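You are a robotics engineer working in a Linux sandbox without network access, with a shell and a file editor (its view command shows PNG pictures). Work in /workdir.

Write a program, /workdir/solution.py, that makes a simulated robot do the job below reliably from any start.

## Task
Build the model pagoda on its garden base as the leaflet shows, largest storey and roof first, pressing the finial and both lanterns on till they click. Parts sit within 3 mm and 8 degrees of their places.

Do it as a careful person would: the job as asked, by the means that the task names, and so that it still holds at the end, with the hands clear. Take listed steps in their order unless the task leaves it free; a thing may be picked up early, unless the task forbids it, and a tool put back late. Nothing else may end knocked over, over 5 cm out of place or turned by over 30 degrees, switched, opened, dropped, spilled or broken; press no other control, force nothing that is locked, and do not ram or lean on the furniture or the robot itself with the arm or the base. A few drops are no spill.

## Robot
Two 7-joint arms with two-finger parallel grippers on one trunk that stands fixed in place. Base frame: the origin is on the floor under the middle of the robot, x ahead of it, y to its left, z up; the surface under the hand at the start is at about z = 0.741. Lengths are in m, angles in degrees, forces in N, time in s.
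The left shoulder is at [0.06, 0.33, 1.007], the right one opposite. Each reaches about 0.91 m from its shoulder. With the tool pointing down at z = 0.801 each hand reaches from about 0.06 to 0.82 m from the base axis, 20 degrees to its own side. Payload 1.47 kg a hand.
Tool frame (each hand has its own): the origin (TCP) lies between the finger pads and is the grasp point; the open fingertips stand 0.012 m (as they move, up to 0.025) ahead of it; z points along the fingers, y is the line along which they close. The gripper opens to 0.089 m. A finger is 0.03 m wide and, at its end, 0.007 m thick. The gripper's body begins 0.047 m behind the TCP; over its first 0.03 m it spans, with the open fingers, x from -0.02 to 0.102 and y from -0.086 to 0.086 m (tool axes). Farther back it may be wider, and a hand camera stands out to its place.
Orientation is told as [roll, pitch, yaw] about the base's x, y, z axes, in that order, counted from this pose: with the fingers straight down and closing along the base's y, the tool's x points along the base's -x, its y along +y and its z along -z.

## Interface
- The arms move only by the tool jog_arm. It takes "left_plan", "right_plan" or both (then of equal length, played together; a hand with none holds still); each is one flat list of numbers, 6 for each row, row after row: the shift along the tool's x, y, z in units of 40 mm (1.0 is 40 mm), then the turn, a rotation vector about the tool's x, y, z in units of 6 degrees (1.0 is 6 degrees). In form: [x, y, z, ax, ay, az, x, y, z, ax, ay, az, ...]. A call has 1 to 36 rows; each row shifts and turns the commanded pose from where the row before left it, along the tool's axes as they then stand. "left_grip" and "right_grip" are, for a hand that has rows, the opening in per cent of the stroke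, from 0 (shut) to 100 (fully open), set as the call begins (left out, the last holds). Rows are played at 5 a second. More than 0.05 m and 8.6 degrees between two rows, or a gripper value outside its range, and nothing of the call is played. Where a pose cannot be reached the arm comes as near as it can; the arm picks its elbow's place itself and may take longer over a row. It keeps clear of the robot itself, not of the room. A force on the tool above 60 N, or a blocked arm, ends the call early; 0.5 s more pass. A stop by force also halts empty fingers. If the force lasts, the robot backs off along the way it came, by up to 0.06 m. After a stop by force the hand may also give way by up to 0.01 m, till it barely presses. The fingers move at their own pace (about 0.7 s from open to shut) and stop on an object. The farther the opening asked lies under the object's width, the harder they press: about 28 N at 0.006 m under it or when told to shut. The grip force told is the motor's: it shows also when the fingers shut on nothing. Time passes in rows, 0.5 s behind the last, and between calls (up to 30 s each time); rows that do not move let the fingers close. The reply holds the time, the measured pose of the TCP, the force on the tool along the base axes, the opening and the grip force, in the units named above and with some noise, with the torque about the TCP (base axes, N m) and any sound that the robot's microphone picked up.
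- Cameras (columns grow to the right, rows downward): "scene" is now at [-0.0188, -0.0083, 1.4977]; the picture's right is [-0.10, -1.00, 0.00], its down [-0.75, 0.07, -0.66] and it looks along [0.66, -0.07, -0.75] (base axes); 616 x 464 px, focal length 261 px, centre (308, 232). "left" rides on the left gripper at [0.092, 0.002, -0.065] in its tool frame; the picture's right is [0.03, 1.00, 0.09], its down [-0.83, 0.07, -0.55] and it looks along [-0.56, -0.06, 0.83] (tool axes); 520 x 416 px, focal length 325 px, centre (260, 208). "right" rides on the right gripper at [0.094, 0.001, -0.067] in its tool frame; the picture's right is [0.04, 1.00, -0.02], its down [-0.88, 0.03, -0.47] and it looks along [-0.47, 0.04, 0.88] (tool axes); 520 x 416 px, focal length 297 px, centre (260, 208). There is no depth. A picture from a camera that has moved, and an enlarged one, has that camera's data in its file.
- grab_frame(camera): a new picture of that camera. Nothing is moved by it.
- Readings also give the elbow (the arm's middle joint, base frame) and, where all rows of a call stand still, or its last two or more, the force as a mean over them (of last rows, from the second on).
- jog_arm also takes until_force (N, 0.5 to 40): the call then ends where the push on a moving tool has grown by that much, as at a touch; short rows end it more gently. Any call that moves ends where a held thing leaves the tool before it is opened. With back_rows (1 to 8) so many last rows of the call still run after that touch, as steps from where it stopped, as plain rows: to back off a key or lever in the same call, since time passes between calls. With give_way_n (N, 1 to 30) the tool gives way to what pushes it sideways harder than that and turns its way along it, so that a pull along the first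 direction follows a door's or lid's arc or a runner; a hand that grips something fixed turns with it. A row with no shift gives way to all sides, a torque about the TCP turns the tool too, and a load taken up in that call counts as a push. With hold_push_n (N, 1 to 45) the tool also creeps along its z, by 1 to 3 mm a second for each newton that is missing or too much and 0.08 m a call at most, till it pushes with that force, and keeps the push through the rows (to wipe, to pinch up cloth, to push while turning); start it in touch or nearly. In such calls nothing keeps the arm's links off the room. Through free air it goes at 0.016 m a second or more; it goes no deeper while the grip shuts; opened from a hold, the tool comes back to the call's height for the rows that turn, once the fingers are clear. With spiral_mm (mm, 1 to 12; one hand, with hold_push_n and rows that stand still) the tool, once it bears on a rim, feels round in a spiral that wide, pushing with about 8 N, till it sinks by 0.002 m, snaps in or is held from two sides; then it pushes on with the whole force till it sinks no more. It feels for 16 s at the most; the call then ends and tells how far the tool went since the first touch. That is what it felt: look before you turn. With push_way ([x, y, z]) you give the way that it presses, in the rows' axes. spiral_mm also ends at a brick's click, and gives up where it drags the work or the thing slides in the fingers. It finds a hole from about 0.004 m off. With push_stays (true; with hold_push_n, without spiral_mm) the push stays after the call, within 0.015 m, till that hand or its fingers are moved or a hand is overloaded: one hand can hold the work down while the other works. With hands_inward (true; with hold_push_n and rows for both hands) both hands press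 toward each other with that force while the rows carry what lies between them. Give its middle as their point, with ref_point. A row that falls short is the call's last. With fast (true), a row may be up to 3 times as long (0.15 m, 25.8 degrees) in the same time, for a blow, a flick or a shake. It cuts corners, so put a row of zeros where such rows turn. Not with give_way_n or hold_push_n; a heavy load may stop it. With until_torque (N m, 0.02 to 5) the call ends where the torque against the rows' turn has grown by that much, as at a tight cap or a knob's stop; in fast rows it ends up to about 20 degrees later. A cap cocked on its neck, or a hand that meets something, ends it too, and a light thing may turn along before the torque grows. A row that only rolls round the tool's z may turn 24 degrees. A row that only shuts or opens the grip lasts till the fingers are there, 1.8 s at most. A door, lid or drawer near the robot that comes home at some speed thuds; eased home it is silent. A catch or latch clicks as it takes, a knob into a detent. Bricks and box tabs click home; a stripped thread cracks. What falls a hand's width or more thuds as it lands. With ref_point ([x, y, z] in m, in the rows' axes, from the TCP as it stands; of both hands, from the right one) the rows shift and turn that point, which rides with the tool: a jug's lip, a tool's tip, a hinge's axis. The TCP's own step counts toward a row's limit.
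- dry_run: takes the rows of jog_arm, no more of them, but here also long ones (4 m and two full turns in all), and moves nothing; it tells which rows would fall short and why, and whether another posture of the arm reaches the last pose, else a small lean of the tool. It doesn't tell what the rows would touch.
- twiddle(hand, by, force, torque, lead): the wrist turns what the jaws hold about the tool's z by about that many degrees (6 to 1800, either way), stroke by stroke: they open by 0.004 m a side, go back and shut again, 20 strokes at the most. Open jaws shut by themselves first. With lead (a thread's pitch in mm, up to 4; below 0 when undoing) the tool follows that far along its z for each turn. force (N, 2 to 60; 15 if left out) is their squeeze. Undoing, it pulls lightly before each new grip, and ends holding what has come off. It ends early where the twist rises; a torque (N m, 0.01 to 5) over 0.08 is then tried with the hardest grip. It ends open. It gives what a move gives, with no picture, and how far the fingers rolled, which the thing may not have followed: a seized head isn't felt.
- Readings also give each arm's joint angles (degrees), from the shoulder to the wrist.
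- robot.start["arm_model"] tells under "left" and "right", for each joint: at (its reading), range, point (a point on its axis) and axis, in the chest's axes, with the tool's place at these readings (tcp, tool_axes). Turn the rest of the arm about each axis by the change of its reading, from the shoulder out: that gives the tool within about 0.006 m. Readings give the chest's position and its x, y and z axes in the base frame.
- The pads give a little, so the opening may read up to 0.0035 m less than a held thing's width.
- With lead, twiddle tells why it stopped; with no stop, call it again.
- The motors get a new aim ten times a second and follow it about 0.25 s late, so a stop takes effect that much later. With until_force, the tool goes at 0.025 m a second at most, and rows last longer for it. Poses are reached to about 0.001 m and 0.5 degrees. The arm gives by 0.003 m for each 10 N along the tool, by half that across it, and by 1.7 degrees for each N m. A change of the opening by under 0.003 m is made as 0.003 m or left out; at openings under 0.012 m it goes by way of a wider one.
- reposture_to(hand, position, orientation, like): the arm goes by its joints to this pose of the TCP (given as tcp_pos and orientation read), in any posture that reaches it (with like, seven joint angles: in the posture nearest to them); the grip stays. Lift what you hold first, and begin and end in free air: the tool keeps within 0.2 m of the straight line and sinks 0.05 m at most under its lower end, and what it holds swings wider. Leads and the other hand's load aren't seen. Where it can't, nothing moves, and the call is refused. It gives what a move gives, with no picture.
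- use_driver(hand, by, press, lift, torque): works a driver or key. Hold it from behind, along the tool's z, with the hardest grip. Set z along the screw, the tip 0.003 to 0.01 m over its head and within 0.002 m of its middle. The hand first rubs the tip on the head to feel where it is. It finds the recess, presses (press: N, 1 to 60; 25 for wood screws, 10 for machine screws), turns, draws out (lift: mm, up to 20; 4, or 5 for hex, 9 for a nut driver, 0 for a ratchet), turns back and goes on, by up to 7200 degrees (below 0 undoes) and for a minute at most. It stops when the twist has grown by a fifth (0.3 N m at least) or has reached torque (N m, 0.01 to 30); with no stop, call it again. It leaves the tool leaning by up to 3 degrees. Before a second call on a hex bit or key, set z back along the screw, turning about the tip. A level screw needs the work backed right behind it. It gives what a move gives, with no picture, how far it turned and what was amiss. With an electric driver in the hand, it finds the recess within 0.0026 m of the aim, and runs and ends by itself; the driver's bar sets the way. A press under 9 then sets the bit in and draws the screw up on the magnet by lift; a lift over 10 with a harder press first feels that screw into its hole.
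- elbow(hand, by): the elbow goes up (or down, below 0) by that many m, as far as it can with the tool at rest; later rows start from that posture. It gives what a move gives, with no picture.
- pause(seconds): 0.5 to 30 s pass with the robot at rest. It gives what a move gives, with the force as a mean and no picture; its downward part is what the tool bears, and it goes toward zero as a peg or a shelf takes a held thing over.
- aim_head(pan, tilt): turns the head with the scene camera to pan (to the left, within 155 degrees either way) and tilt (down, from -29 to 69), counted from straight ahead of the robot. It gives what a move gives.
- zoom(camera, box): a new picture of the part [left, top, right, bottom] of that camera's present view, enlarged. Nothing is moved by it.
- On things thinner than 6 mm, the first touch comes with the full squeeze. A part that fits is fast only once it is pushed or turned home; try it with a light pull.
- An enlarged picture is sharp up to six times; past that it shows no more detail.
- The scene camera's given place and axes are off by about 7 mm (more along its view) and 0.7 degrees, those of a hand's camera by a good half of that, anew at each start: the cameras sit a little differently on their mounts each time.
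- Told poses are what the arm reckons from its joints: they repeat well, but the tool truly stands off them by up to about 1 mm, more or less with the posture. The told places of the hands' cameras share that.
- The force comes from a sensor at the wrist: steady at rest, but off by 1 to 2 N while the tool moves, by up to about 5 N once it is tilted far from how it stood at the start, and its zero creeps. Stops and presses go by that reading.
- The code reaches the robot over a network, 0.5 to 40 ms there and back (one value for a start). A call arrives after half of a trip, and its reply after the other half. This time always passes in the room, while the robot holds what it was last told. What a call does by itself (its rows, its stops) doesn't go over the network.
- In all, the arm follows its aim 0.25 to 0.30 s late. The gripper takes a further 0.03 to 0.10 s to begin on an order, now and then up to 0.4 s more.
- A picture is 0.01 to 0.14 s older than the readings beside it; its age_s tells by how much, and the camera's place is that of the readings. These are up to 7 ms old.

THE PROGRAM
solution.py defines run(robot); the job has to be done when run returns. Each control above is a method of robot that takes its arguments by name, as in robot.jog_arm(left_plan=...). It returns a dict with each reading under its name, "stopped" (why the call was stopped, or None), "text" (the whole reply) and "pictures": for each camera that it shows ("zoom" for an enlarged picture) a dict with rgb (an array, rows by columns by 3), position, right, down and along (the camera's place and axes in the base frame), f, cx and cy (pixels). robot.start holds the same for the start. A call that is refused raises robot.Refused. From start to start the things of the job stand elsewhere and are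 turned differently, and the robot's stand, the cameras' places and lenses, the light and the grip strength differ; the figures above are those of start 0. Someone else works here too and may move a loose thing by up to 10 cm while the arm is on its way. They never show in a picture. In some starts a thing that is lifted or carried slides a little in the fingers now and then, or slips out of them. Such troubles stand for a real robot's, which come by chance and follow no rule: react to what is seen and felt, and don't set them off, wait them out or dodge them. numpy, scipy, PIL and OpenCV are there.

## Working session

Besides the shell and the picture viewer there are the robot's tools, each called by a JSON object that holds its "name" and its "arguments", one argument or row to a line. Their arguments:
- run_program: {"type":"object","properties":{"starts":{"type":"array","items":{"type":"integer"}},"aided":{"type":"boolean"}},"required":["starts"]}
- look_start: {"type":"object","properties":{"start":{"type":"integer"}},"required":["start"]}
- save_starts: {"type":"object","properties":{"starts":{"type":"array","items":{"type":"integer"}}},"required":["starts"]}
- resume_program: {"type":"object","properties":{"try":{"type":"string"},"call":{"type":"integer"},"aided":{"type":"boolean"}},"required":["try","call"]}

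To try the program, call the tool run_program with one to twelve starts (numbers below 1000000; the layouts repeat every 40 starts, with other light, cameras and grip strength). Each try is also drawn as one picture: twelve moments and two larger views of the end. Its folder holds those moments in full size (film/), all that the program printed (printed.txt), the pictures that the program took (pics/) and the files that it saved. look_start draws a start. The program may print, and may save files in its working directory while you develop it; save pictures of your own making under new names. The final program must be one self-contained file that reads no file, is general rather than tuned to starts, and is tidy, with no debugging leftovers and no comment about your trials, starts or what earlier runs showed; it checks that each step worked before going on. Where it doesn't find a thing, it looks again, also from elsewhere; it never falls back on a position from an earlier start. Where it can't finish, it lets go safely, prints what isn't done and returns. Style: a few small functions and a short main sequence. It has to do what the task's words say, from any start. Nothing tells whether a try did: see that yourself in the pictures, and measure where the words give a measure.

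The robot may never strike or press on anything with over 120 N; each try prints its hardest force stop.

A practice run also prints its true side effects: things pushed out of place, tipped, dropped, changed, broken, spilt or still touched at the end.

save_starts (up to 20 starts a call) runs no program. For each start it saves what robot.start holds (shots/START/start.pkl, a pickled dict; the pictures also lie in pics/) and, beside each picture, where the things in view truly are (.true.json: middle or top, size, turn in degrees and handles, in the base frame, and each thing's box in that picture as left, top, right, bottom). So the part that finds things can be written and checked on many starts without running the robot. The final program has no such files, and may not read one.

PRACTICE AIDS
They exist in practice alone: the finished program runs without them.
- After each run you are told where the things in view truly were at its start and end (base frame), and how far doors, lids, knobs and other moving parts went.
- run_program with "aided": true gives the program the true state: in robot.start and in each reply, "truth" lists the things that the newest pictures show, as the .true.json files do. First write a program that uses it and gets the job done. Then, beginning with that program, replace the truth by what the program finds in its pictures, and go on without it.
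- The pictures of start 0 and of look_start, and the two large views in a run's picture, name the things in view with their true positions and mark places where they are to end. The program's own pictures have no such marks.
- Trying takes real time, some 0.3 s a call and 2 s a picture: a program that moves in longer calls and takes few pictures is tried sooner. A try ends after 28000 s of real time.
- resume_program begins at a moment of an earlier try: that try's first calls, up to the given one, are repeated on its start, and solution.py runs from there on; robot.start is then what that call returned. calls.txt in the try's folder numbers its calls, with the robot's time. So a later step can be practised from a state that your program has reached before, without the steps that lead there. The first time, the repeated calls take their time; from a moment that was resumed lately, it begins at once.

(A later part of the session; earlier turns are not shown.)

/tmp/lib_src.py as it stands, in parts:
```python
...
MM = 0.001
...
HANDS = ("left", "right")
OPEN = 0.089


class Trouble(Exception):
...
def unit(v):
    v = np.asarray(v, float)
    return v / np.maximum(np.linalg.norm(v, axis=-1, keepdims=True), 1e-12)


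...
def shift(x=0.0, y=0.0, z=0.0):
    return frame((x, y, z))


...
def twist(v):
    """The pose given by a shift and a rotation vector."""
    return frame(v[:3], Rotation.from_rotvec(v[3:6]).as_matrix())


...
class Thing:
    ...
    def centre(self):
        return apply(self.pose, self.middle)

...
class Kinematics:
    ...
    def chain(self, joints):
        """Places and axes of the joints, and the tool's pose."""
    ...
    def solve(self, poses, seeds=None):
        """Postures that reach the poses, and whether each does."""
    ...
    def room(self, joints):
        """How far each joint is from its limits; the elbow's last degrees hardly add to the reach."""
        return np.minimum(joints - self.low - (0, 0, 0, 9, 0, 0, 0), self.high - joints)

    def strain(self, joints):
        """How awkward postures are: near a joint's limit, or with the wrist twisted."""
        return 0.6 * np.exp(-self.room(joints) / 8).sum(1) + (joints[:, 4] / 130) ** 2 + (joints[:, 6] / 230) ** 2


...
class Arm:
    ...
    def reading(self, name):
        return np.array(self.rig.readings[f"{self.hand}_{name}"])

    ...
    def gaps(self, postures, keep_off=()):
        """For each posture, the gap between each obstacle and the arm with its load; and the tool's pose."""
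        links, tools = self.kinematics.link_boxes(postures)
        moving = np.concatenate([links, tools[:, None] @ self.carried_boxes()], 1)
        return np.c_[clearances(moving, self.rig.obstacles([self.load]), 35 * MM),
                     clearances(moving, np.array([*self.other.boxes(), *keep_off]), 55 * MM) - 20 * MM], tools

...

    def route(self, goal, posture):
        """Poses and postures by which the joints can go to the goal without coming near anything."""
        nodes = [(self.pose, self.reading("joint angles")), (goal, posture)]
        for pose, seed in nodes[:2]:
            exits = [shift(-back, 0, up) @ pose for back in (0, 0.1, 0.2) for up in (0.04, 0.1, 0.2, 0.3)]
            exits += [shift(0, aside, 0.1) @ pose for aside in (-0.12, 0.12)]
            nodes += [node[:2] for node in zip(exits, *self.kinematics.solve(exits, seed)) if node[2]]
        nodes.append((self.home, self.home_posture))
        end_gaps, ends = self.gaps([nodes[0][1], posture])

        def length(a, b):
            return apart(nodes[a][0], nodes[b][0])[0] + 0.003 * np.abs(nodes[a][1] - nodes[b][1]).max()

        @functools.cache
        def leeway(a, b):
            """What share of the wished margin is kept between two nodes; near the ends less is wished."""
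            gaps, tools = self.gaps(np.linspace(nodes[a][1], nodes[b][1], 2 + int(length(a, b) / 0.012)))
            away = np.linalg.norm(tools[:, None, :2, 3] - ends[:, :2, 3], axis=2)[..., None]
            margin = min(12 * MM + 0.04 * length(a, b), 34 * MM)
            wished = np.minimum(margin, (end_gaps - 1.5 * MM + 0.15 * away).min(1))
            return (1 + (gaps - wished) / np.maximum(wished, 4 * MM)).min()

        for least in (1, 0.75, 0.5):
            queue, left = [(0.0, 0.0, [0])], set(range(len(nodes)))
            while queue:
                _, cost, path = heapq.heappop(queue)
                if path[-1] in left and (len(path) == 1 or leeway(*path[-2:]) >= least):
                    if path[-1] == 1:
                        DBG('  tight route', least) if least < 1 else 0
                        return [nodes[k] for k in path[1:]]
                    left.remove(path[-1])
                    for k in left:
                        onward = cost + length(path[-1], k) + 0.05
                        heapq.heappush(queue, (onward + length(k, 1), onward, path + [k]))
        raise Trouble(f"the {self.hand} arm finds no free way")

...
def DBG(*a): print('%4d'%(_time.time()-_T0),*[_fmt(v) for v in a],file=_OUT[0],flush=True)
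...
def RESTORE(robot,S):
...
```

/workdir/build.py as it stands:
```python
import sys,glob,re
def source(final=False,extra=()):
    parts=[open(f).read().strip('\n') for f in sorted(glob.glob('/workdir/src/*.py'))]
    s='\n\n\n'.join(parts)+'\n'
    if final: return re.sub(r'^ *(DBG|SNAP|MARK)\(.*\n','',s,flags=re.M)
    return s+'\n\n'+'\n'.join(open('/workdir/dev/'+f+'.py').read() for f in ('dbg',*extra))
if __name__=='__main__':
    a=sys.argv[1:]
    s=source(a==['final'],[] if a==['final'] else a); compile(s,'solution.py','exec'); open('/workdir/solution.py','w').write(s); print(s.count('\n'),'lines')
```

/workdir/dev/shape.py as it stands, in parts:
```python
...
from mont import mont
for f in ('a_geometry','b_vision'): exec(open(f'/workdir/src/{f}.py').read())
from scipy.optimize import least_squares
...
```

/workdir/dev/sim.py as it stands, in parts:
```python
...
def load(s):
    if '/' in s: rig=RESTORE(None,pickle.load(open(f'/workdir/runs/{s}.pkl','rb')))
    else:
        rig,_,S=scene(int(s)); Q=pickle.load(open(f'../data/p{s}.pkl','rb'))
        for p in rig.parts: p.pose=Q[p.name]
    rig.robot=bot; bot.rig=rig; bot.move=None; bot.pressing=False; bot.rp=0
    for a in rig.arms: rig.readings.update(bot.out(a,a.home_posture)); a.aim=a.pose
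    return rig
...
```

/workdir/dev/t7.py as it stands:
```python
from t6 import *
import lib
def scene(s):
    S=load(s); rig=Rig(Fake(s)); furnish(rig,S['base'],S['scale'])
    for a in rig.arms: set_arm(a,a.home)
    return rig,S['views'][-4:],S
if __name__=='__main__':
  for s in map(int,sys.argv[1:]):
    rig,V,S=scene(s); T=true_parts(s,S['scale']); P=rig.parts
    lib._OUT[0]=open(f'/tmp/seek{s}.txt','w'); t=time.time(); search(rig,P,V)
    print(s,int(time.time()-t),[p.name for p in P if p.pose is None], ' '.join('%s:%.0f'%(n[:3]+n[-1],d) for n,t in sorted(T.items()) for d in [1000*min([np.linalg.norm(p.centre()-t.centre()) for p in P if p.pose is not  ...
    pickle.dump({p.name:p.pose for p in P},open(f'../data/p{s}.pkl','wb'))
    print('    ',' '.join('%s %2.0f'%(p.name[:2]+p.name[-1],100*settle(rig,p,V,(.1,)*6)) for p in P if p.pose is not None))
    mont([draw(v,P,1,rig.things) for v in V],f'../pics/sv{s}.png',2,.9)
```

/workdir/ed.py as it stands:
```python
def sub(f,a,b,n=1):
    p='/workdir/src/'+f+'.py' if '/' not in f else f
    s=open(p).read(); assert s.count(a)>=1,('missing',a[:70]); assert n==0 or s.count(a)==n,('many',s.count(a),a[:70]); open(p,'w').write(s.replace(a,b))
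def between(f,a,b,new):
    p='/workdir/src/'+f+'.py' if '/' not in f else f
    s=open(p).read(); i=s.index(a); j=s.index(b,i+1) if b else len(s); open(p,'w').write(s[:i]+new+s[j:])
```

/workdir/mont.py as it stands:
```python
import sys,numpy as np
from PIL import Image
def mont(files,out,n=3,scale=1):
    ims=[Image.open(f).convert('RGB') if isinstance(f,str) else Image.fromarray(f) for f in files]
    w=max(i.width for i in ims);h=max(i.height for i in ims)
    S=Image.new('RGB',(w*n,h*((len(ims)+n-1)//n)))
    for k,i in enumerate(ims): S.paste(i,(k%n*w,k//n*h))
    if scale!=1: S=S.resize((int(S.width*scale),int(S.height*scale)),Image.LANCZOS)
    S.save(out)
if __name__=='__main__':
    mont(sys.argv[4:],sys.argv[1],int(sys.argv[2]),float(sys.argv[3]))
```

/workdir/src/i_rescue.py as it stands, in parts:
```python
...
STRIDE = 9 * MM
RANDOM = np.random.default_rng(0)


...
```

View /workdir/runs/045_start58/film.png

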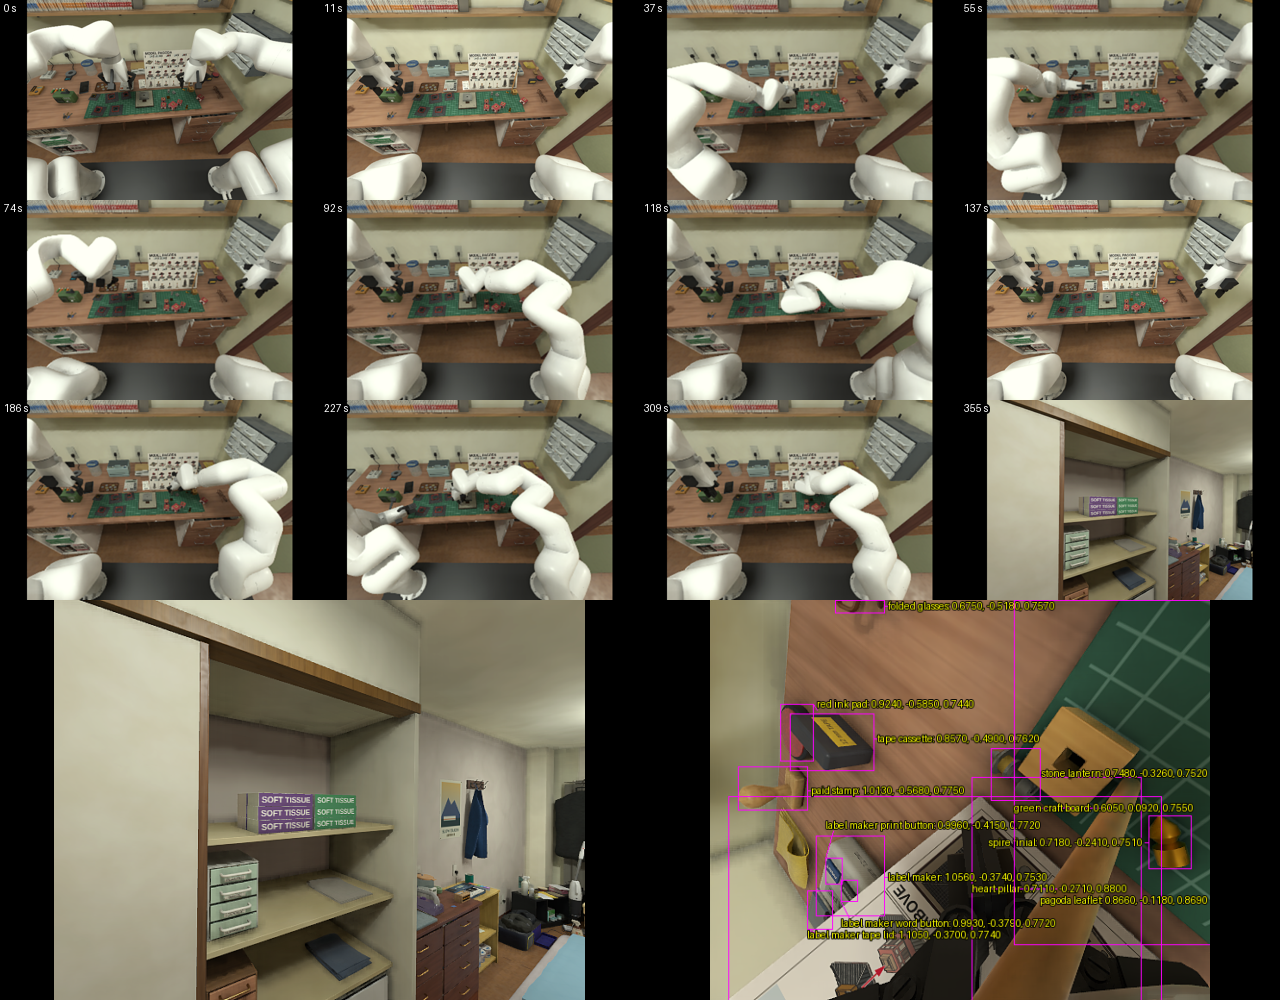

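```bash
cd /workdir/dev && cat > t58.py <<'E'
from lib import *
rig=RESTORE(None,pickle.load(open('/workdir/runs/045_start58/state_end.pkl','rb')))
arm=rig.arms[1]
print(arm.pose, arm.reading('joint angles'), arm.width)
names=[t.name for t in rig.things for _ in range(len(t.boxes)) if (t.pose is not None or t in rig.last_seen)]
g,tools=arm.gaps([arm.reading('joint angles')])
print([(names[k] if k<len(names) else k, round(g[0,k]*1000,1)) for k in np.argsort(g[0])[:6]])
pose=arm.pose; seed=arm.reading('joint angles')
exits = [shift(-back, 0, up) @ pose for back in (0, 0.1, 0.2) for up in (0.04, 0.1, 0.2, 0.3)]
exits += [shift(0, aside, 0.1) @ pose for aside in (-0.12, 0.12)]
exits += [pose@shift(z=-d) for d in (0.04,0.1,0.2)]
q,ok=arm.kinematics.solve(exits,seed)
for e,qq,o in zip(exits,q,ok):
    gg=arm.gaps(np.linspace(seed,qq,20))[0]
    k=gg.min(0).argmin()
    print(np.round((e-pose)[:3,3],2),o,round(gg.min()*1000,1),names[k] if k<len(names) else k, np.round(gg[:,k]*1000)[::2])
for t in rig.things:
    if t.pose is not None: print(t.name, np.round(t.centre()*1000))
E
python3 t58.py; grep -n "" ../runs/045_start58/calls.txt | sed -n 195,215p | cut -c1-200
```

```text
[[-0.823 -0.546  0.158  0.756]
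 [-0.502  0.567 -0.653 -0.284]
 [ 0.267 -0.617 -0.74   0.834]
 [ 0.     0.     0.     1.   ]] [ 42.   68.8 -52.2  61.2   5.9  63.5 156.3] 0.0
[('pillar', np.float64(3.7)), ('pillar', np.float64(10.7)), ('desk', np.float64(35.0)), ('desk', np.float64(35.0)), ('desk', np.float64(35.0)), ('desk', np.float64(35.0))]
[0.   0.   0.04] True 3.7 pillar [4. 4. 4. 4. 4. 4. 4. 4. 4. 4.]
[0.  0.  0.1] True 3.7 pillar [4. 4. 4. 4. 6. 6. 6. 5. 5. 8.]
[0.  0.  0.2] False 2.1 pillar [ 4.  3.  5. 11. 13. 15. 16. 27. 35. 35.]
[0.  0.  0.3] False -41.8 pillar [ 11.  -2. -15. -29. -41. -42. -37. -22.  -7.  13.]
[-0.1   0.    0.04] True -25.8 pillar [  4.  -0.  -6. -13. -18. -26. -26. -17. -12.   1.]
[-0.1  0.   0.1] True -21.4 pillar [  4.   0.  -5. -12. -16. -21. -15.  -3.   9.  22.]
[-0.1  0.   0.2] True -17.9 pillar [  4.   2.  -3.  -8. -17. -14.   3.  20.  35.  35.]
[-0.1  0.   0.3] True -15.4 pillar [ 11.  13.  11.   5.  -5. -15.  -3.  26.  35.  35.]
[-0.2   0.    0.04] False -23.3 pillar [  4.  -3. -14. -23.  -7.   7.  20.  35.  35.  35.]
[-0.2  0.   0.1] False -22.1 pillar [  4.  -1. -12. -22.  -5.  17.  35.  35.  35.  35.]
[-0.2  0.   0.2] False -18.1 pillar [  4.   3. -10.  -7.  24.  35.  35.  35.  35.  35.]
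[-0.2  0.   0.3] False -5.4 pillar [ 4.  7. -5. 28. 35. 35. 35. 35. 35. 35.]
[ 0.   -0.12  0.1 ] True -42.1 pillar [ 11.   4.  -4. -14. -20. -29. -38. -40. -27. -15.]
[0.   0.12 0.1 ] False 3.7 pillar [ 4.  9. 10. 13. 11.  8.  9. 15. 24. 34.]
[-0.01  0.03  0.03] True 3.7 pillar [ 4.  6.  7.  8.  9. 10. 11. 12. 13. 13.]
[-0.02  0.07  0.07] True 3.7 pillar [ 4.  8.  9. 11. 12. 14. 15. 15. 18. 21.]
[-0.03  0.13  0.15] False 3.7 pillar [ 4.  8. 10. 13. 13. 15. 19. 30. 35. 35.]
desk [775. 105. 738.]
mat [604.  92. 745.]
holder [ 714. -300.  759.]
garden base [624.  93. 760.]
left lantern [558. 137. 778.]
right lantern [ 751. -329.  757.]
stair [ 689. -150.  752.]
storey 1 [ 540. -128.  764.]
roof 1 [645. 357. 755.]
storey 2 [ 621. -359.  757.]
roof 2 [520. 299. 756.]
storey 3 [546. -56. 761.]
roof 3 [515. 424. 756.]
storey 4 [ 574. -183.  761.]
roof 4 [665. 246. 755.]
storey 5 [602. -58. 761.]
roof 5 [654. 499. 755.]
pillar [ 712. -271.  880.]
spire block [634. -99. 751.]
ringed spire [ 525. -231.  764.]
finial [ 717. -241.  751.]
leaflet [ 838. -120.  870.]
195:195 270.3 s reposture_to
196:196 272.7 s reposture_to
197:197 275.0 s reposture_to
198:198 276.3 s reposture_to
199:199 277.3 s pause
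200:200 277.3 s grab_frame
201:201 277.3 s zoom
202:202 308.7 s jog_arm
203:203 310.8 s reposture_to
204:204 312.6 s reposture_to
205:205 314.4 s reposture_to
206:206 315.4 s pause
207:207 315.5 s grab_frame
208:208 315.5 s zoom
209:209 319.5 s jog_arm
210:210 323.1 s jog_arm
211:211 323.8 s jog_arm
212:212 327.6 s jog_arm
213:213 352.4 s grab_frame
214:214 355.2 s aim_head
```

```bash
cd /workdir && cat ed.py && cat > /tmp/e1.py <<'E'
from ed import *
between('e_robot','    def route(self, goal, posture):','        end_gaps, ends','''    def exits(self, pose, posture):
        """Poses and postures above, behind and beside this one."""
        poses = [shift(-back, 0, up) @ pose for back in (0, 0.1, 0.2) for up in (0.04, 0.1, 0.2, 0.3)]
        poses += [shift(0, aside, 0.1) @ pose for aside in (-0.12, 0.12)]
        return [node[:2] for node in zip(poses, *self.kinematics.solve(poses, posture)) if node[2]]

    def way_out(self, posture):
        """Poses and postures that lead from a tight spot, step by step, upward and to ever more room."""
        nodes = []
        for _ in range(12):
            poses = [self.kinematics.chain([posture])[2][0] @ twist(step)
                     for step in unit(RANDOM.normal(size=(100, 6))) * np.repeat([22 * MM, 0.13], 3)]
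            postures, reached = self.kinematics.solve(poses, posture)
            gaps, tools = self.gaps(postures)
            cramped = np.log(np.exp(-gaps / (5 * MM)).sum(1)) - tools[:, 2, 3] / 0.04 + self.kinematics.strain(postures)
            k = np.where(reached, cramped, np.inf).argmin()
            nodes.append((tools[k], posture := postures[k]))
        return nodes

    def route(self, goal, posture):
        """Poses and postures by which the joints can go to the goal without coming near anything."""
        nodes = [(self.pose, self.reading("joint angles")), (goal, posture), (self.home, self.home_posture)]
        nodes += self.exits(*nodes[0]) + self.exits(*nodes[1])
''')
sub('e_robot','''        for least in (1, 0.75, 0.5):
            queue''','''        for attempt, least in enumerate((1, 1, 0.75, 0.5)):
            if attempt == 1:
                nodes += [node for k in (0, 1) if end_gaps[k].min() < 30 * MM for node in self.way_out(nodes[k][1])]
            queue''')
sub('e_robot',"DBG('  tight route', least) if least < 1 else 0","DBG('  tight route', least) if attempt else 0")
sub('i_rescue','RANDOM = np.random.default_rng(0)\n','')
sub('a_geometry','OPEN = 0.089\n','OPEN = 0.089\nRANDOM = np.random.default_rng(0)\n')
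E
PYTHONPATH=. python3 /tmp/e1.py; cd dev; cat > t58.py <<'E'
from lib import *
rig=RESTORE(None,pickle.load(open('/workdir/runs/045_start58/state_end.pkl','rb')))
arm=rig.arms[1]
for _ in range(3):
    t=time.time()
    N=arm.way_out(arm.reading('joint angles'))
    print(time.time()-t,[(np.round(p[:3,3]*1000).tolist(),round(arm.gaps([q])[0].min()*1000)) for p,q in N])
    t=time.time()
    R=arm.route(arm.home,arm.home_posture)
    print(time.time()-t,[np.round(p[:3,3]*1000) for p,q in R])
E
python3 t58.py; cat sim.py | head -80
```

```text
def sub(f,a,b,n=1):
    p='/workdir/src/'+f+'.py' if '/' not in f else f
    s=open(p).read(); assert s.count(a)>=1,('missing',a[:70]); assert n==0 or s.count(a)==n,('many',s.count(a),a[:70]); open(p,'w').write(s.replace(a,b))
def between(f,a,b,new):
    p='/workdir/src/'+f+'.py' if '/' not in f else f
    s=open(p).read(); i=s.index(a); j=s.index(b,i+1) if b else len(s); open(p,'w').write(s[:i]+new+s[j:])
0.41799235343933105 [([756.0, -273.0, 851.0], 8), ([753.0, -254.0, 850.0], 14), ([748.0, -238.0, 862.0], 18), ([749.0, -221.0, 869.0], 26), ([757.0, -220.0, 887.0], 31), ([756.0, -214.0, 899.0], 28), ([753.0, -220.0, 918.0], 27), ([747.0, -213.0, 934.0], 32), ([757.0, -214.0, 950.0], 35), ([759.0, -223.0, 968.0], 35), ([763.0, -225.0, 986.0], 35), ([766.0, -223.0, 1005.0], 35)]
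   2   tight route 1
1.625401496887207 [array([ 732., -208., 1008.]), array([ 656., -284., 1134.]), array([ 360., -280., 1207.]), array([ 360., -400., 1107.])]
0.43091535568237305 [([755.0, -273.0, 840.0], 10), ([753.0, -264.0, 858.0], 13), ([751.0, -249.0, 867.0], 17), ([750.0, -231.0, 877.0], 24), ([759.0, -224.0, 894.0], 28), ([765.0, -223.0, 911.0], 26), ([757.0, -213.0, 926.0], 34), ([755.0, -208.0, 937.0], 29), ([748.0, -213.0, 954.0], 34), ([747.0, -216.0, 974.0], 35), ([745.0, -219.0, 993.0], 31), ([742.0, -224.0, 1013.0], 32)]
   4   tight route 0.500
2.0580999851226807 [array([ 750., -228., 1013.]), array([ 656., -284., 1134.]), array([ 360., -400., 1107.])]
0.43607044219970703 [([755.0, -266.0, 826.0], 10), ([750.0, -257.0, 845.0], 14), ([754.0, -247.0, 859.0], 17), ([752.0, -234.0, 873.0], 24), ([745.0, -224.0, 888.0], 24), ([750.0, -222.0, 904.0], 30), ([758.0, -221.0, 923.0], 32), ([754.0, -220.0, 943.0], 32), ([752.0, -216.0, 962.0], 35), ([751.0, -220.0, 980.0], 32), ([743.0, -227.0, 998.0], 28), ([746.0, -231.0, 1016.0], 27)]
# kinematic rehearsal: perfect sight, no physics.  python3 sim.py LAYOUT|RUN/state00 ...
import warnings; warnings.simplefilter("ignore")
import lib,os
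from t7 import *
G=lib.__dict__
class Bot:
    class Refused(Exception): pass
    n=0
    def out(s,arm,q,width=None):
        T=arm.kinematics.chain([q])[2][0]; h=arm.hand; s.n+=1
        r={h+'_tcp_pos':T[:3,3],h+'_orientation':Rotation.from_matrix((T@turn('y',180))[:3,:3]).as_euler('xyz',degrees=True),h+'_joint angles':np.array(q),'stopped':None,'t':0}
        if width is not None: r[h+'_width']=width
        return r
    def reposture_to(s,hand,position,orientation,like): s.rp+=1; return s.out(s.rig.arms[HANDS.index(hand)],like)
    def jog_arm(s,**a):
        arm=[x for x in s.rig.arms if x.hand+'_plan' in a][0]; T=arm.aim; q=arm.reading('joint angles')
        rows=np.reshape(a[arm.hand+'_plan'],(-1,6))*np.repeat([.04,np.radians(6)],3)
        for r in rows: T=T@twist(r)
        Q,ok=arm.kinematics.solve([T],q)
        if not ok[0]: print('   ROW FALLS SHORT',arm.hand,Q[0].round())
        w=a.get(arm.hand+'_grip'); w=None if w is None else w/100*OPEN
        for m in (s.move,s.move and s.move.onward):
            if w is not None and m and m.arm is arm and abs(w-max(0,m.width-.007))<1e-5: w=m.width
        r=s.out(arm,Q[0],w)
        if s.pressing and len(rows)==1: r['heard']='snap'
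        return r
    def aim_head(s,**a): return dict(t=0)
    pause=aim_head
bot=Bot()
class V:
    def __init__(s,p): s.pose=p
Camera.whole=lambda c: V([a.pose@a.mount for a in c.rig.arms if a.camera is c][0] if c.name!='scene' else np.eye(4))
Camera.close_up=lambda c,w,*a:w
for n in ('settle','track','certainty','watch'): G[n]=lambda *a,**k:0.5
G['guess']=lambda rig,part,*a,**k:(0.5,part.pose)
for n in ('check_neighbours','check_model'): G[n]=lambda *a:None
_co,_pr,_va=carry_out,press,vantage
f=lambda T:'h%.0f t%.0f'%(bearing(np.cross(UP,T[:3,1])),np.degrees(np.arctan2(T[2,0],-T[2,2])))
def co(rig,m):
    bot.move=m; a,b=m.part.pose@m.tool,m.place.pose()@m.tool; mat=m.place.support is rig.mat
    if m.cost>float(os.environ.get('C',3.5)) or mat: print('  %s %s c%.1f w%.0f %s>%s %s'%(m.part.name,m.arm.hand[0],m.cost,m.width*1e3,f(a),f(b),'(mat)'*mat))
    _co(rig,m)
def pr(rig,part):
    bot.pressing=True; bot.move=None
    try: _pr(rig,part)
    finally: bot.pressing=False
G['carry_out'],G['press']=co,pr
_D=DBG
def D(*a):
    if 'TROUBLE' in str(a[0]) or a[0] in('boxed in','nudge','  hand over','  tight route') or os.environ.get('V'): print('  ',*[lib._fmt(v) for v in a])
G['DBG']=D
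def load(s):
    if '/' in s: rig=RESTORE(None,pickle.load(open(f'/workdir/runs/{s}.pkl','rb')))
    else:
        rig,_,S=scene(int(s)); Q=pickle.load(open(f'../data/p{s}.pkl','rb'))
        for p in rig.parts: p.pose=Q[p.name]
    rig.robot=bot; bot.rig=rig; bot.move=None; bot.pressing=False; bot.rp=0
    for a in rig.arms: rig.readings.update(bot.out(a,a.home_posture)); a.aim=a.pose
    return rig
if __name__=='__main__':
  for s in sys.argv[1:]:
    rig=load(s); print('layout',s); t=time.time()
    if not rig.built: clear_site(rig)
    for part,place in places(rig).items():
        if part in rig.built: continue
        try:
            if not any(w in part.name for w in os.environ.get('P','').split(',')):
                for a in rig.arms: rig.readings.update(bot.out(a,a.home_posture)); a.aim=a.pose
                part.pose=place.pose(); rig.built.append(part); continue
            G['mount'](rig,part,0)
        except Trouble as e:
            print('  FAILED',part.name,e); part.pose=place.pose(); rig.built.append(part)
            for a in rig.arms: a.load=None; rig.readings.update(bot.out(a,a.home_posture)); a.aim=a.pose
    print('  repostures',bot.rp,'time %.0f'%(time.time()-t),flush=True)Traceback (most recent call last):
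  File "/workdir/dev/t58.py", line 9, in <module>
    R=arm.route(arm.home,arm.home_posture)
  File "/tmp/lib_src.py", line 934, in route
    raise Trouble(f"the {self.hand} arm finds no free way")
lib.Trouble: the right arm finds no free way
```

```bash
cd /workdir && cat > /tmp/e1.py <<'E'
from ed import *
sub('e_robot','''            nodes.append((tools[k], posture := postures[k]))
        return nodes
''','''            nodes.append((tools[k], posture := postures[k]))
        return nodes + self.exits(*nodes[-1])
''')
E
PYTHONPATH=. python3 /tmp/e1.py; cd dev; sed -i 's/range(3)/range(8)/; /way_out/d; /gaps/d' t58.py; python3 t58.py; cd ..; for s in 47 63 57; do echo == $s; grep -n "FORCED\|TROUBLE\|ENDED" runs/045_start$s/dbg.txt | cut -c1-150 | head -20; done; cat dev/p7.py
```

```text
   1   tight route 1
1.160151720046997 [array([ 749., -221.,  869.]), array([ 666., -223., 1045.]), array([ 360., -400., 1107.])]
   2   tight route 1
1.243401288986206 [array([ 740., -215.,  945.]), array([ 632., -208., 1048.]), array([ 360., -400., 1107.])]
   3   tight route 1
1.355323314666748 [array([ 759., -224.,  894.]), array([ 642., -224., 1053.]), array([ 360., -400., 1107.])]
   5   tight route 1
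1.6569530963897705 [array([ 650., -228., 1213.]), array([ 360., -280., 1207.]), array([ 360., -400., 1107.])]
   6   tight route 1
1.2385263442993164 [array([ 750., -222.,  904.]), array([ 646., -231., 1056.]), array([ 360., -400., 1107.])]
   7   tight route 1
1.2441506385803223 [array([ 759., -236.,  896.]), array([ 652., -229., 1110.]), array([ 360., -400., 1107.])]
   9   tight route 1
1.5578229427337646 [array([ 560., -217., 1300.]), array([ 360., -400., 1107.])]
  11   tight route 1
1.5202155113220215 [array([ 551., -223., 1221.]), array([ 360., -400., 1107.])]
== 47
227:1865 TROUBLE forced drop <644.1 -24.3 981.9 y85.2 t0.1>
230:1870 TROUBLE dropped
314:2238 TROUBLE there is no room to grip the roof 5
329:2343 TROUBLE there is no room to grip the roof 5
345:2429 TROUBLE there is no room to grip the roof 5
361:2515 TROUBLE there is no room to grip the roof 5
376:2634 TROUBLE there is no room to grip the roof 5
502:3335 TROUBLE the roof 5 is not to be found
503:3335 ENDED the roof 5 is not to be found
== 63
252:1808 TROUBLE forced drop <703.9 -38.1 1003.3 y-83.7 t0.1>
255:1815 TROUBLE dropped
266:1879 TROUBLE there is no room to grip the pillar
274:1906 TROUBLE there is no room to grip the pillar
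282:1940 TROUBLE there is no room to grip the pillar
290:1970 TROUBLE there is no room to grip the pillar
298:1998 TROUBLE there is no room to grip the pillar
307:2026 TROUBLE there is no room to grip the pillar
308:2026 ENDED there is no room to grip the pillar
== 57
225:1972 TROUBLE forced drop <625.0 -148.2 1045.9 y84.5 t0.1>
229:1977 TROUBLE dropped
242:2036 TROUBLE the roof 5 is no longer in its place
261:2120 TROUBLE the right arm did not get where it should: None
345:2439 TROUBLE there is no room to grip the roof 5
535:3715 TROUBLE the roof 5 does not go in
603:4294 TROUBLE the roof 5 does not go in
618:4342 TROUBLE the fingers met something on their way to the roof 5
633:4390 TROUBLE the fingers met something on their way to the roof 5
634:4390 ENDED the fingers met something on their way to the roof 5
_DROPS={(.686,.101):(13,.5),(.646,.095):(6,.85),(.688,.039):(13,.8),(.672,-.003):(10,.7),(.64,-.038):(12,.9),(.684,.116):(9,.8),(.609,-.162):(13,.3),(.639,-.106):(14,.8),(.674,-.046):(15,.7),(.638,.056):(16,.7),(.633,.027):(11,.9),(.645,.056):(8,.6)}
_travel=Arm.travel; _DROPPED=[]
def _dropping(self,goal,detours=3):
    rig=self.rig
    if self.load and not _DROPPED:
        k,u=_DROPS[min(_DROPS,key=lambda p:np.linalg.norm(rig.base.pose[:2,3]-p))]
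        if self.load is rig.parts[k] and np.linalg.norm((goal@self.hold-rig.base.pose)[:2,3])<.02:
            mid=goal.copy(); mid[:2,3]+=(1-u)*(self.pose-goal)[:2,3]; _DROPPED.append(1)
            with contextlib.suppress(Trouble): _travel(self,mid)
            w=self.width; DBG('TROUBLE forced drop',self.load.pose); self.grip(w+14*MM); self.grip(max(0,w-7*MM))
            raise Trouble('dropped')
    return _travel(self,goal,detours)
Arm.travel=_dropping
```

```bash
cd /workdir && sed -n 222,345p runs/045_start47/dbg.txt | grep -v "seek\|askew roof" | cut -c1-190; ls runs/045_start47 | tail -32
```

```text
1840   plan roof 5 1.519 [0.76 1.61] [1.50 0.90]
1840 move roof 5 left 1.519 tool <0.0 -0.0 38.5 y-90.0 t170.0> to <642.5 -37.7 951.7 y85.1 t0.0>
1848   hover 0.456 <655.3 89.3 750.5 y66.3 t0.2> <655.5 89.2 820.4 y-23.7 t170.0>
1851   down [0.30 -0.11 0.30 -0.91 1.42 0.14]
1856   gripped 29.224 29.200 19.2000 [-0.20 -0.70 0.00]
1865 TROUBLE forced drop <644.1 -24.3 981.9 y85.2 t0.1>
1867    !! 843 jog_arm [[heard thud]] None
1868 mishap dropped 22.400 <644.1 -24.3 982.0 y85.2 t0.1>
1870 TROUBLE dropped
1885   askew [[0.21 <642.8 -39.4 947.9 y85.4 t0.5>] [0.15 <636.0 -73.0 781.8 y88.1 t179.0>] [0.23 <642.5 -32.7 933.1 y77.7 t39.4>] [0.06 <611.1 -53.7 787.7 y92.8 t149.2>]]
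1885 inspect roof 5 0.231 <642.5 -32.7 933.1 y77.7 t39.4>
1917 survey [roof 5] missing [roof 5]
2137 survey [roof 5] missing []
2169   askew [[0.39 <664.5 -9.6 763.5 y85.7 t179.8>] [0.28 <641.1 0.1 779.5 y85.2 t178.1>] [0.08 <670.2 -7.6 742.3 y96.4 t149.8>] [0.28 <627.9 -19.1 812.0 y86.8 t175.6>]]
2169 inspect roof 5 0.395 <664.5 -9.6 763.5 y85.7 t179.8>
2178   base 0.397 [0.24 0.06 -0.00 -0.00 -0.00 -0.02]
2179   presence scene left lantern 0.314
2179   presence scene right lantern 0.457
2180   presence scene stair 0.489
2180   presence scene storey 5 0.409
2181   hand over left inf 1.101 0.142 247
2182   hand over right inf 1.195 0.092 258
2185   trial inf room -19.797 66.572
2188   trial inf room -17.773 67.231
2200   trial inf room -15.900 [-51.11 18.00]
2221   trial inf room -15.159 [-55.88 18.00]
2238   trial inf room -5.005 [-57.54 18.00]
2238   rescue [inf inf inf]
2238 TROUBLE there is no room to grip the roof 5
2270   askew [[0.23 <666.0 -9.8 763.1 y84.5 t173.2>] [0.26 <640.6 1.6 779.0 y-15.1 t173.4>] [0.23 <666.3 -4.3 754.1 y88.1 t159.3>] [0.21 <652.7 -21.4 800.1 y-2.3 t160.6>]]
2270 inspect roof 5 0.264 <640.6 1.6 779.0 y-15.1 t173.4>
2279   base 0.392 [0.30 0.09 -0.00 -0.00 -0.00 -0.01]
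2280   presence scene left lantern 0.311
2280   presence scene right lantern 0.470
2281   presence scene stair 0.485
2281   presence scene storey 5 0.419
2282   hand over left inf 1.101 0.142 247
2283   hand over right inf 1.195 0.092 258
2289   trial inf room -2.044 67.293
2294   trial inf room -2.002 67.370
2329   trial inf room -6.054 [-115.02 18.00]
2343   trial inf room -1.704 [-61.97 18.00]
2343   rescue [inf inf inf]
2343 TROUBLE there is no room to grip the roof 5
2376   askew [[0.23 <640.2 3.5 781.0 y-15.7 t171.2>] [0.27 <639.8 1.5 784.5 y164.6 t179.3>] [0.33 <664.3 -8.3 761.4 y-4.2 t170.9>] [0.14 <655.7 -0.7 748.4 y-172.8 t154.4>]]
2376 inspect roof 5 0.327 <664.3 -8.3 761.4 y-4.2 t170.9>
2383   base 0.382 [0.26 -0.00 -0.00 -0.00 -0.00 -0.06]
2384   presence scene left lantern 0.312
2385   presence scene right lantern 0.456
2385   presence scene stair 0.489
2386   presence scene storey 5 0.420
2387   hand over left inf 1.101 0.142 247
2387   hand over right inf 1.195 0.092 258
2392   trial inf room -21.843 67.002
2395   trial inf room -20.077 67.462
2405   trial inf room -16.224 [-47.04 18.00]
2416   trial inf room -17.229 [-53.68 18.00]
2429   trial inf room -5.003 [-70.22 18.00]
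2429   rescue [inf inf inf]
2429 TROUBLE there is no room to grip the roof 5
s101_presence_leftlantern.jpg
s101_presence_leftlantern.pkl
s102_presence_rightlantern.jpg
s102_presence_rightlantern.pkl
s103_presence_stair.jpg
s103_presence_stair.pkl
s104_presence_storey5.jpg
s104_presence_storey5.pkl
s105_inspect_roof5.jpg
s105_inspect_roof5.pkl
s106_survey_finial.jpg
s106_survey_finial.pkl
s107_survey_finial.jpg
s107_survey_finial.pkl
s108_survey_finial.jpg
s108_survey_finial.pkl
solution.py
state00.pkl
state01.pkl
state02.pkl
state03.pkl
state04.pkl
state05.pkl
state06.pkl
state07.pkl
state08.pkl
state09.pkl
state10.pkl
state11.pkl
state12.pkl
state_end.pkl
state_first.pkl
```

```bash
cd /workdir && ls runs/045_start47/*.jpg | sed -n 60,90p; python3 - <<'E'
import pickle
for s in (47,63,57,61,74):
    T=pickle.load(open(f'/workdir/runs/045_start{s}/endtruth.pkl','rb'))
    print(s,[(t['name'],[round(v*1000) for v in t['centre']],t.get('tilt')) for t in T if any(k in t['name'] for k in ('roof','pillar','finial','spire','garden','storey'))])
E
cat dev/show.py
```

```text
runs/045_start47/s060_hover_roof4.jpg
runs/045_start47/s061_watch_roof4.jpg
runs/045_start47/s062_watch_roof4.jpg
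runs/045_start47/s063_watch_roof4.jpg
runs/045_start47/s064_presence_spireblock.jpg
runs/045_start47/s065_inspect_storey5.jpg
runs/045_start47/s066_hover_storey5.jpg
runs/045_start47/s067_watch_storey5.jpg
runs/045_start47/s068_watch_storey5.jpg
runs/045_start47/s069_watch_storey5.jpg
runs/045_start47/s070_inspect_roof5.jpg
runs/045_start47/s071_hover_roof5.jpg
runs/045_start47/s072_inspect_roof5.jpg
runs/045_start47/s073_survey_finial.jpg
runs/045_start47/s074_survey_finial.jpg
runs/045_start47/s075_inspect_roof5.jpg
runs/045_start47/s076_base_gardenbase.jpg
runs/045_start47/s077_presence_leftlantern.jpg
runs/045_start47/s078_presence_rightlantern.jpg
runs/045_start47/s079_presence_stair.jpg
runs/045_start47/s080_presence_storey5.jpg
runs/045_start47/s081_inspect_roof5.jpg
runs/045_start47/s082_base_gardenbase.jpg
runs/045_start47/s083_presence_leftlantern.jpg
runs/045_start47/s084_presence_rightlantern.jpg
runs/045_start47/s085_presence_stair.jpg
runs/045_start47/s086_presence_storey5.jpg
runs/045_start47/s087_inspect_roof5.jpg
runs/045_start47/s088_base_gardenbase.jpg
runs/045_start47/s089_presence_leftlantern.jpg
runs/045_start47/s090_presence_rightlantern.jpg
47 [('pagoda roof', [642, -37, 816], 0), ('pagoda roof', [642, -38, 853], 0), ('pagoda roof', [642, -38, 889], 0), ('pagoda roof', [642, -38, 925], 0), ('pagoda storey', [643, -37, 942], 0), ('pagoda roof', [582, 43, 781], 49), ('heart pillar', [618, -413, 879], 0), ('spire block', [569, -217, 756], 0), ('ringed spire', [581, -481, 762], 0), ('spire finial', [654, -483, 749], 92)]
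63 [('pagoda storey', [689, 39, 801], 0), ('pagoda roof', [690, 39, 824], 0), ('pagoda storey', [689, 39, 841], 0), ('pagoda roof', [689, 39, 861], 0), ('pagoda storey', [689, 39, 878], 0), ('pagoda roof', [689, 39, 898], 0), ('pagoda storey', [690, 39, 915], 0), ('pagoda roof', [689, 38, 935], 0), ('pagoda roof', [689, 39, 972], 0), ('heart pillar', [761, -154, 762], 90), ('spire block', [669, -144, 763], 0), ('ringed spire', [773, -226, 776], 0)]
57 [('pagoda roof', [641, -106, 809], 0), ('pagoda roof', [641, -106, 847], 0), ('pagoda roof', [642, -107, 885], 0), ('pagoda storey', [643, -107, 902], 0), ('pagoda roof', [643, -108, 922], 0), ('pagoda storey', [644, -108, 940], 0), ('pagoda roof', [578, -299, 751], 0), ('heart pillar', [642, -107, 888], 1), ('spire block', [511, -470, 747], 180), ('ringed spire', [452, -422, 761], 0), ('spire finial', [603, -465, 748], 92)]
61 [('pagoda roof', [638, 56, 812], 0), ('pagoda roof', [639, 57, 849], 0), ('pagoda roof', [640, 57, 887], 0), ('pagoda roof', [640, 58, 925], 0), ('pagoda roof', [640, 58, 963], 0), ('spire block', [640, 58, 970], 0), ('ringed spire', [640, 59, 995], 0)]
74 [('pagoda storey', [685, 116, 794], 0), ('pagoda roof', [686, 177, 789], 42), ('pagoda storey', [685, 115, 831], 10), ('pagoda roof', [679, 250, 776], 142), ('pagoda storey', [663, 296, 784], 168), ('pagoda roof', [663, 297, 759], 180), ('pagoda storey', [640, -5, 765], 0), ('pagoda roof', [557, 314, 759], 0), ('pagoda storey', [678, -23, 765], 0), ('pagoda roof', [670, 497, 759], 0), ('heart pillar', [761, -272, 883], 0), ('spire block', [683, -77, 755], 0), ('ringed spire', [571, 225, 769], 0)]
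from lib import *
import os
ims=[]; k=float(os.environ.get('K',1))
for f in sys.argv[1:]:
    n=os.path.basename(glob.glob('/workdir/runs/'+f+'*.pkl')[0])[:-4].split('_')[-1]
    rig,V=snap(f); T=[p for p in rig.parts if p.name.replace(' ','')==n or p in rig.built or os.environ.get('ALL')]
    ims+=[draw(v,[rig.base]+T,k,rig.things,count=300) for v in V]
mont(ims,'../pics/m.png',int(os.environ.get('C',2)),1)
```

```bash
cd /workdir/dev && K=1 C=2 python3 show.py 045_start47/s072 045_start47/s075 && cp ../pics/m.png ../pics/m1.png; K=0.6 C=2 python3 show.py 045_start47/s074
```

```text
(no output)
```

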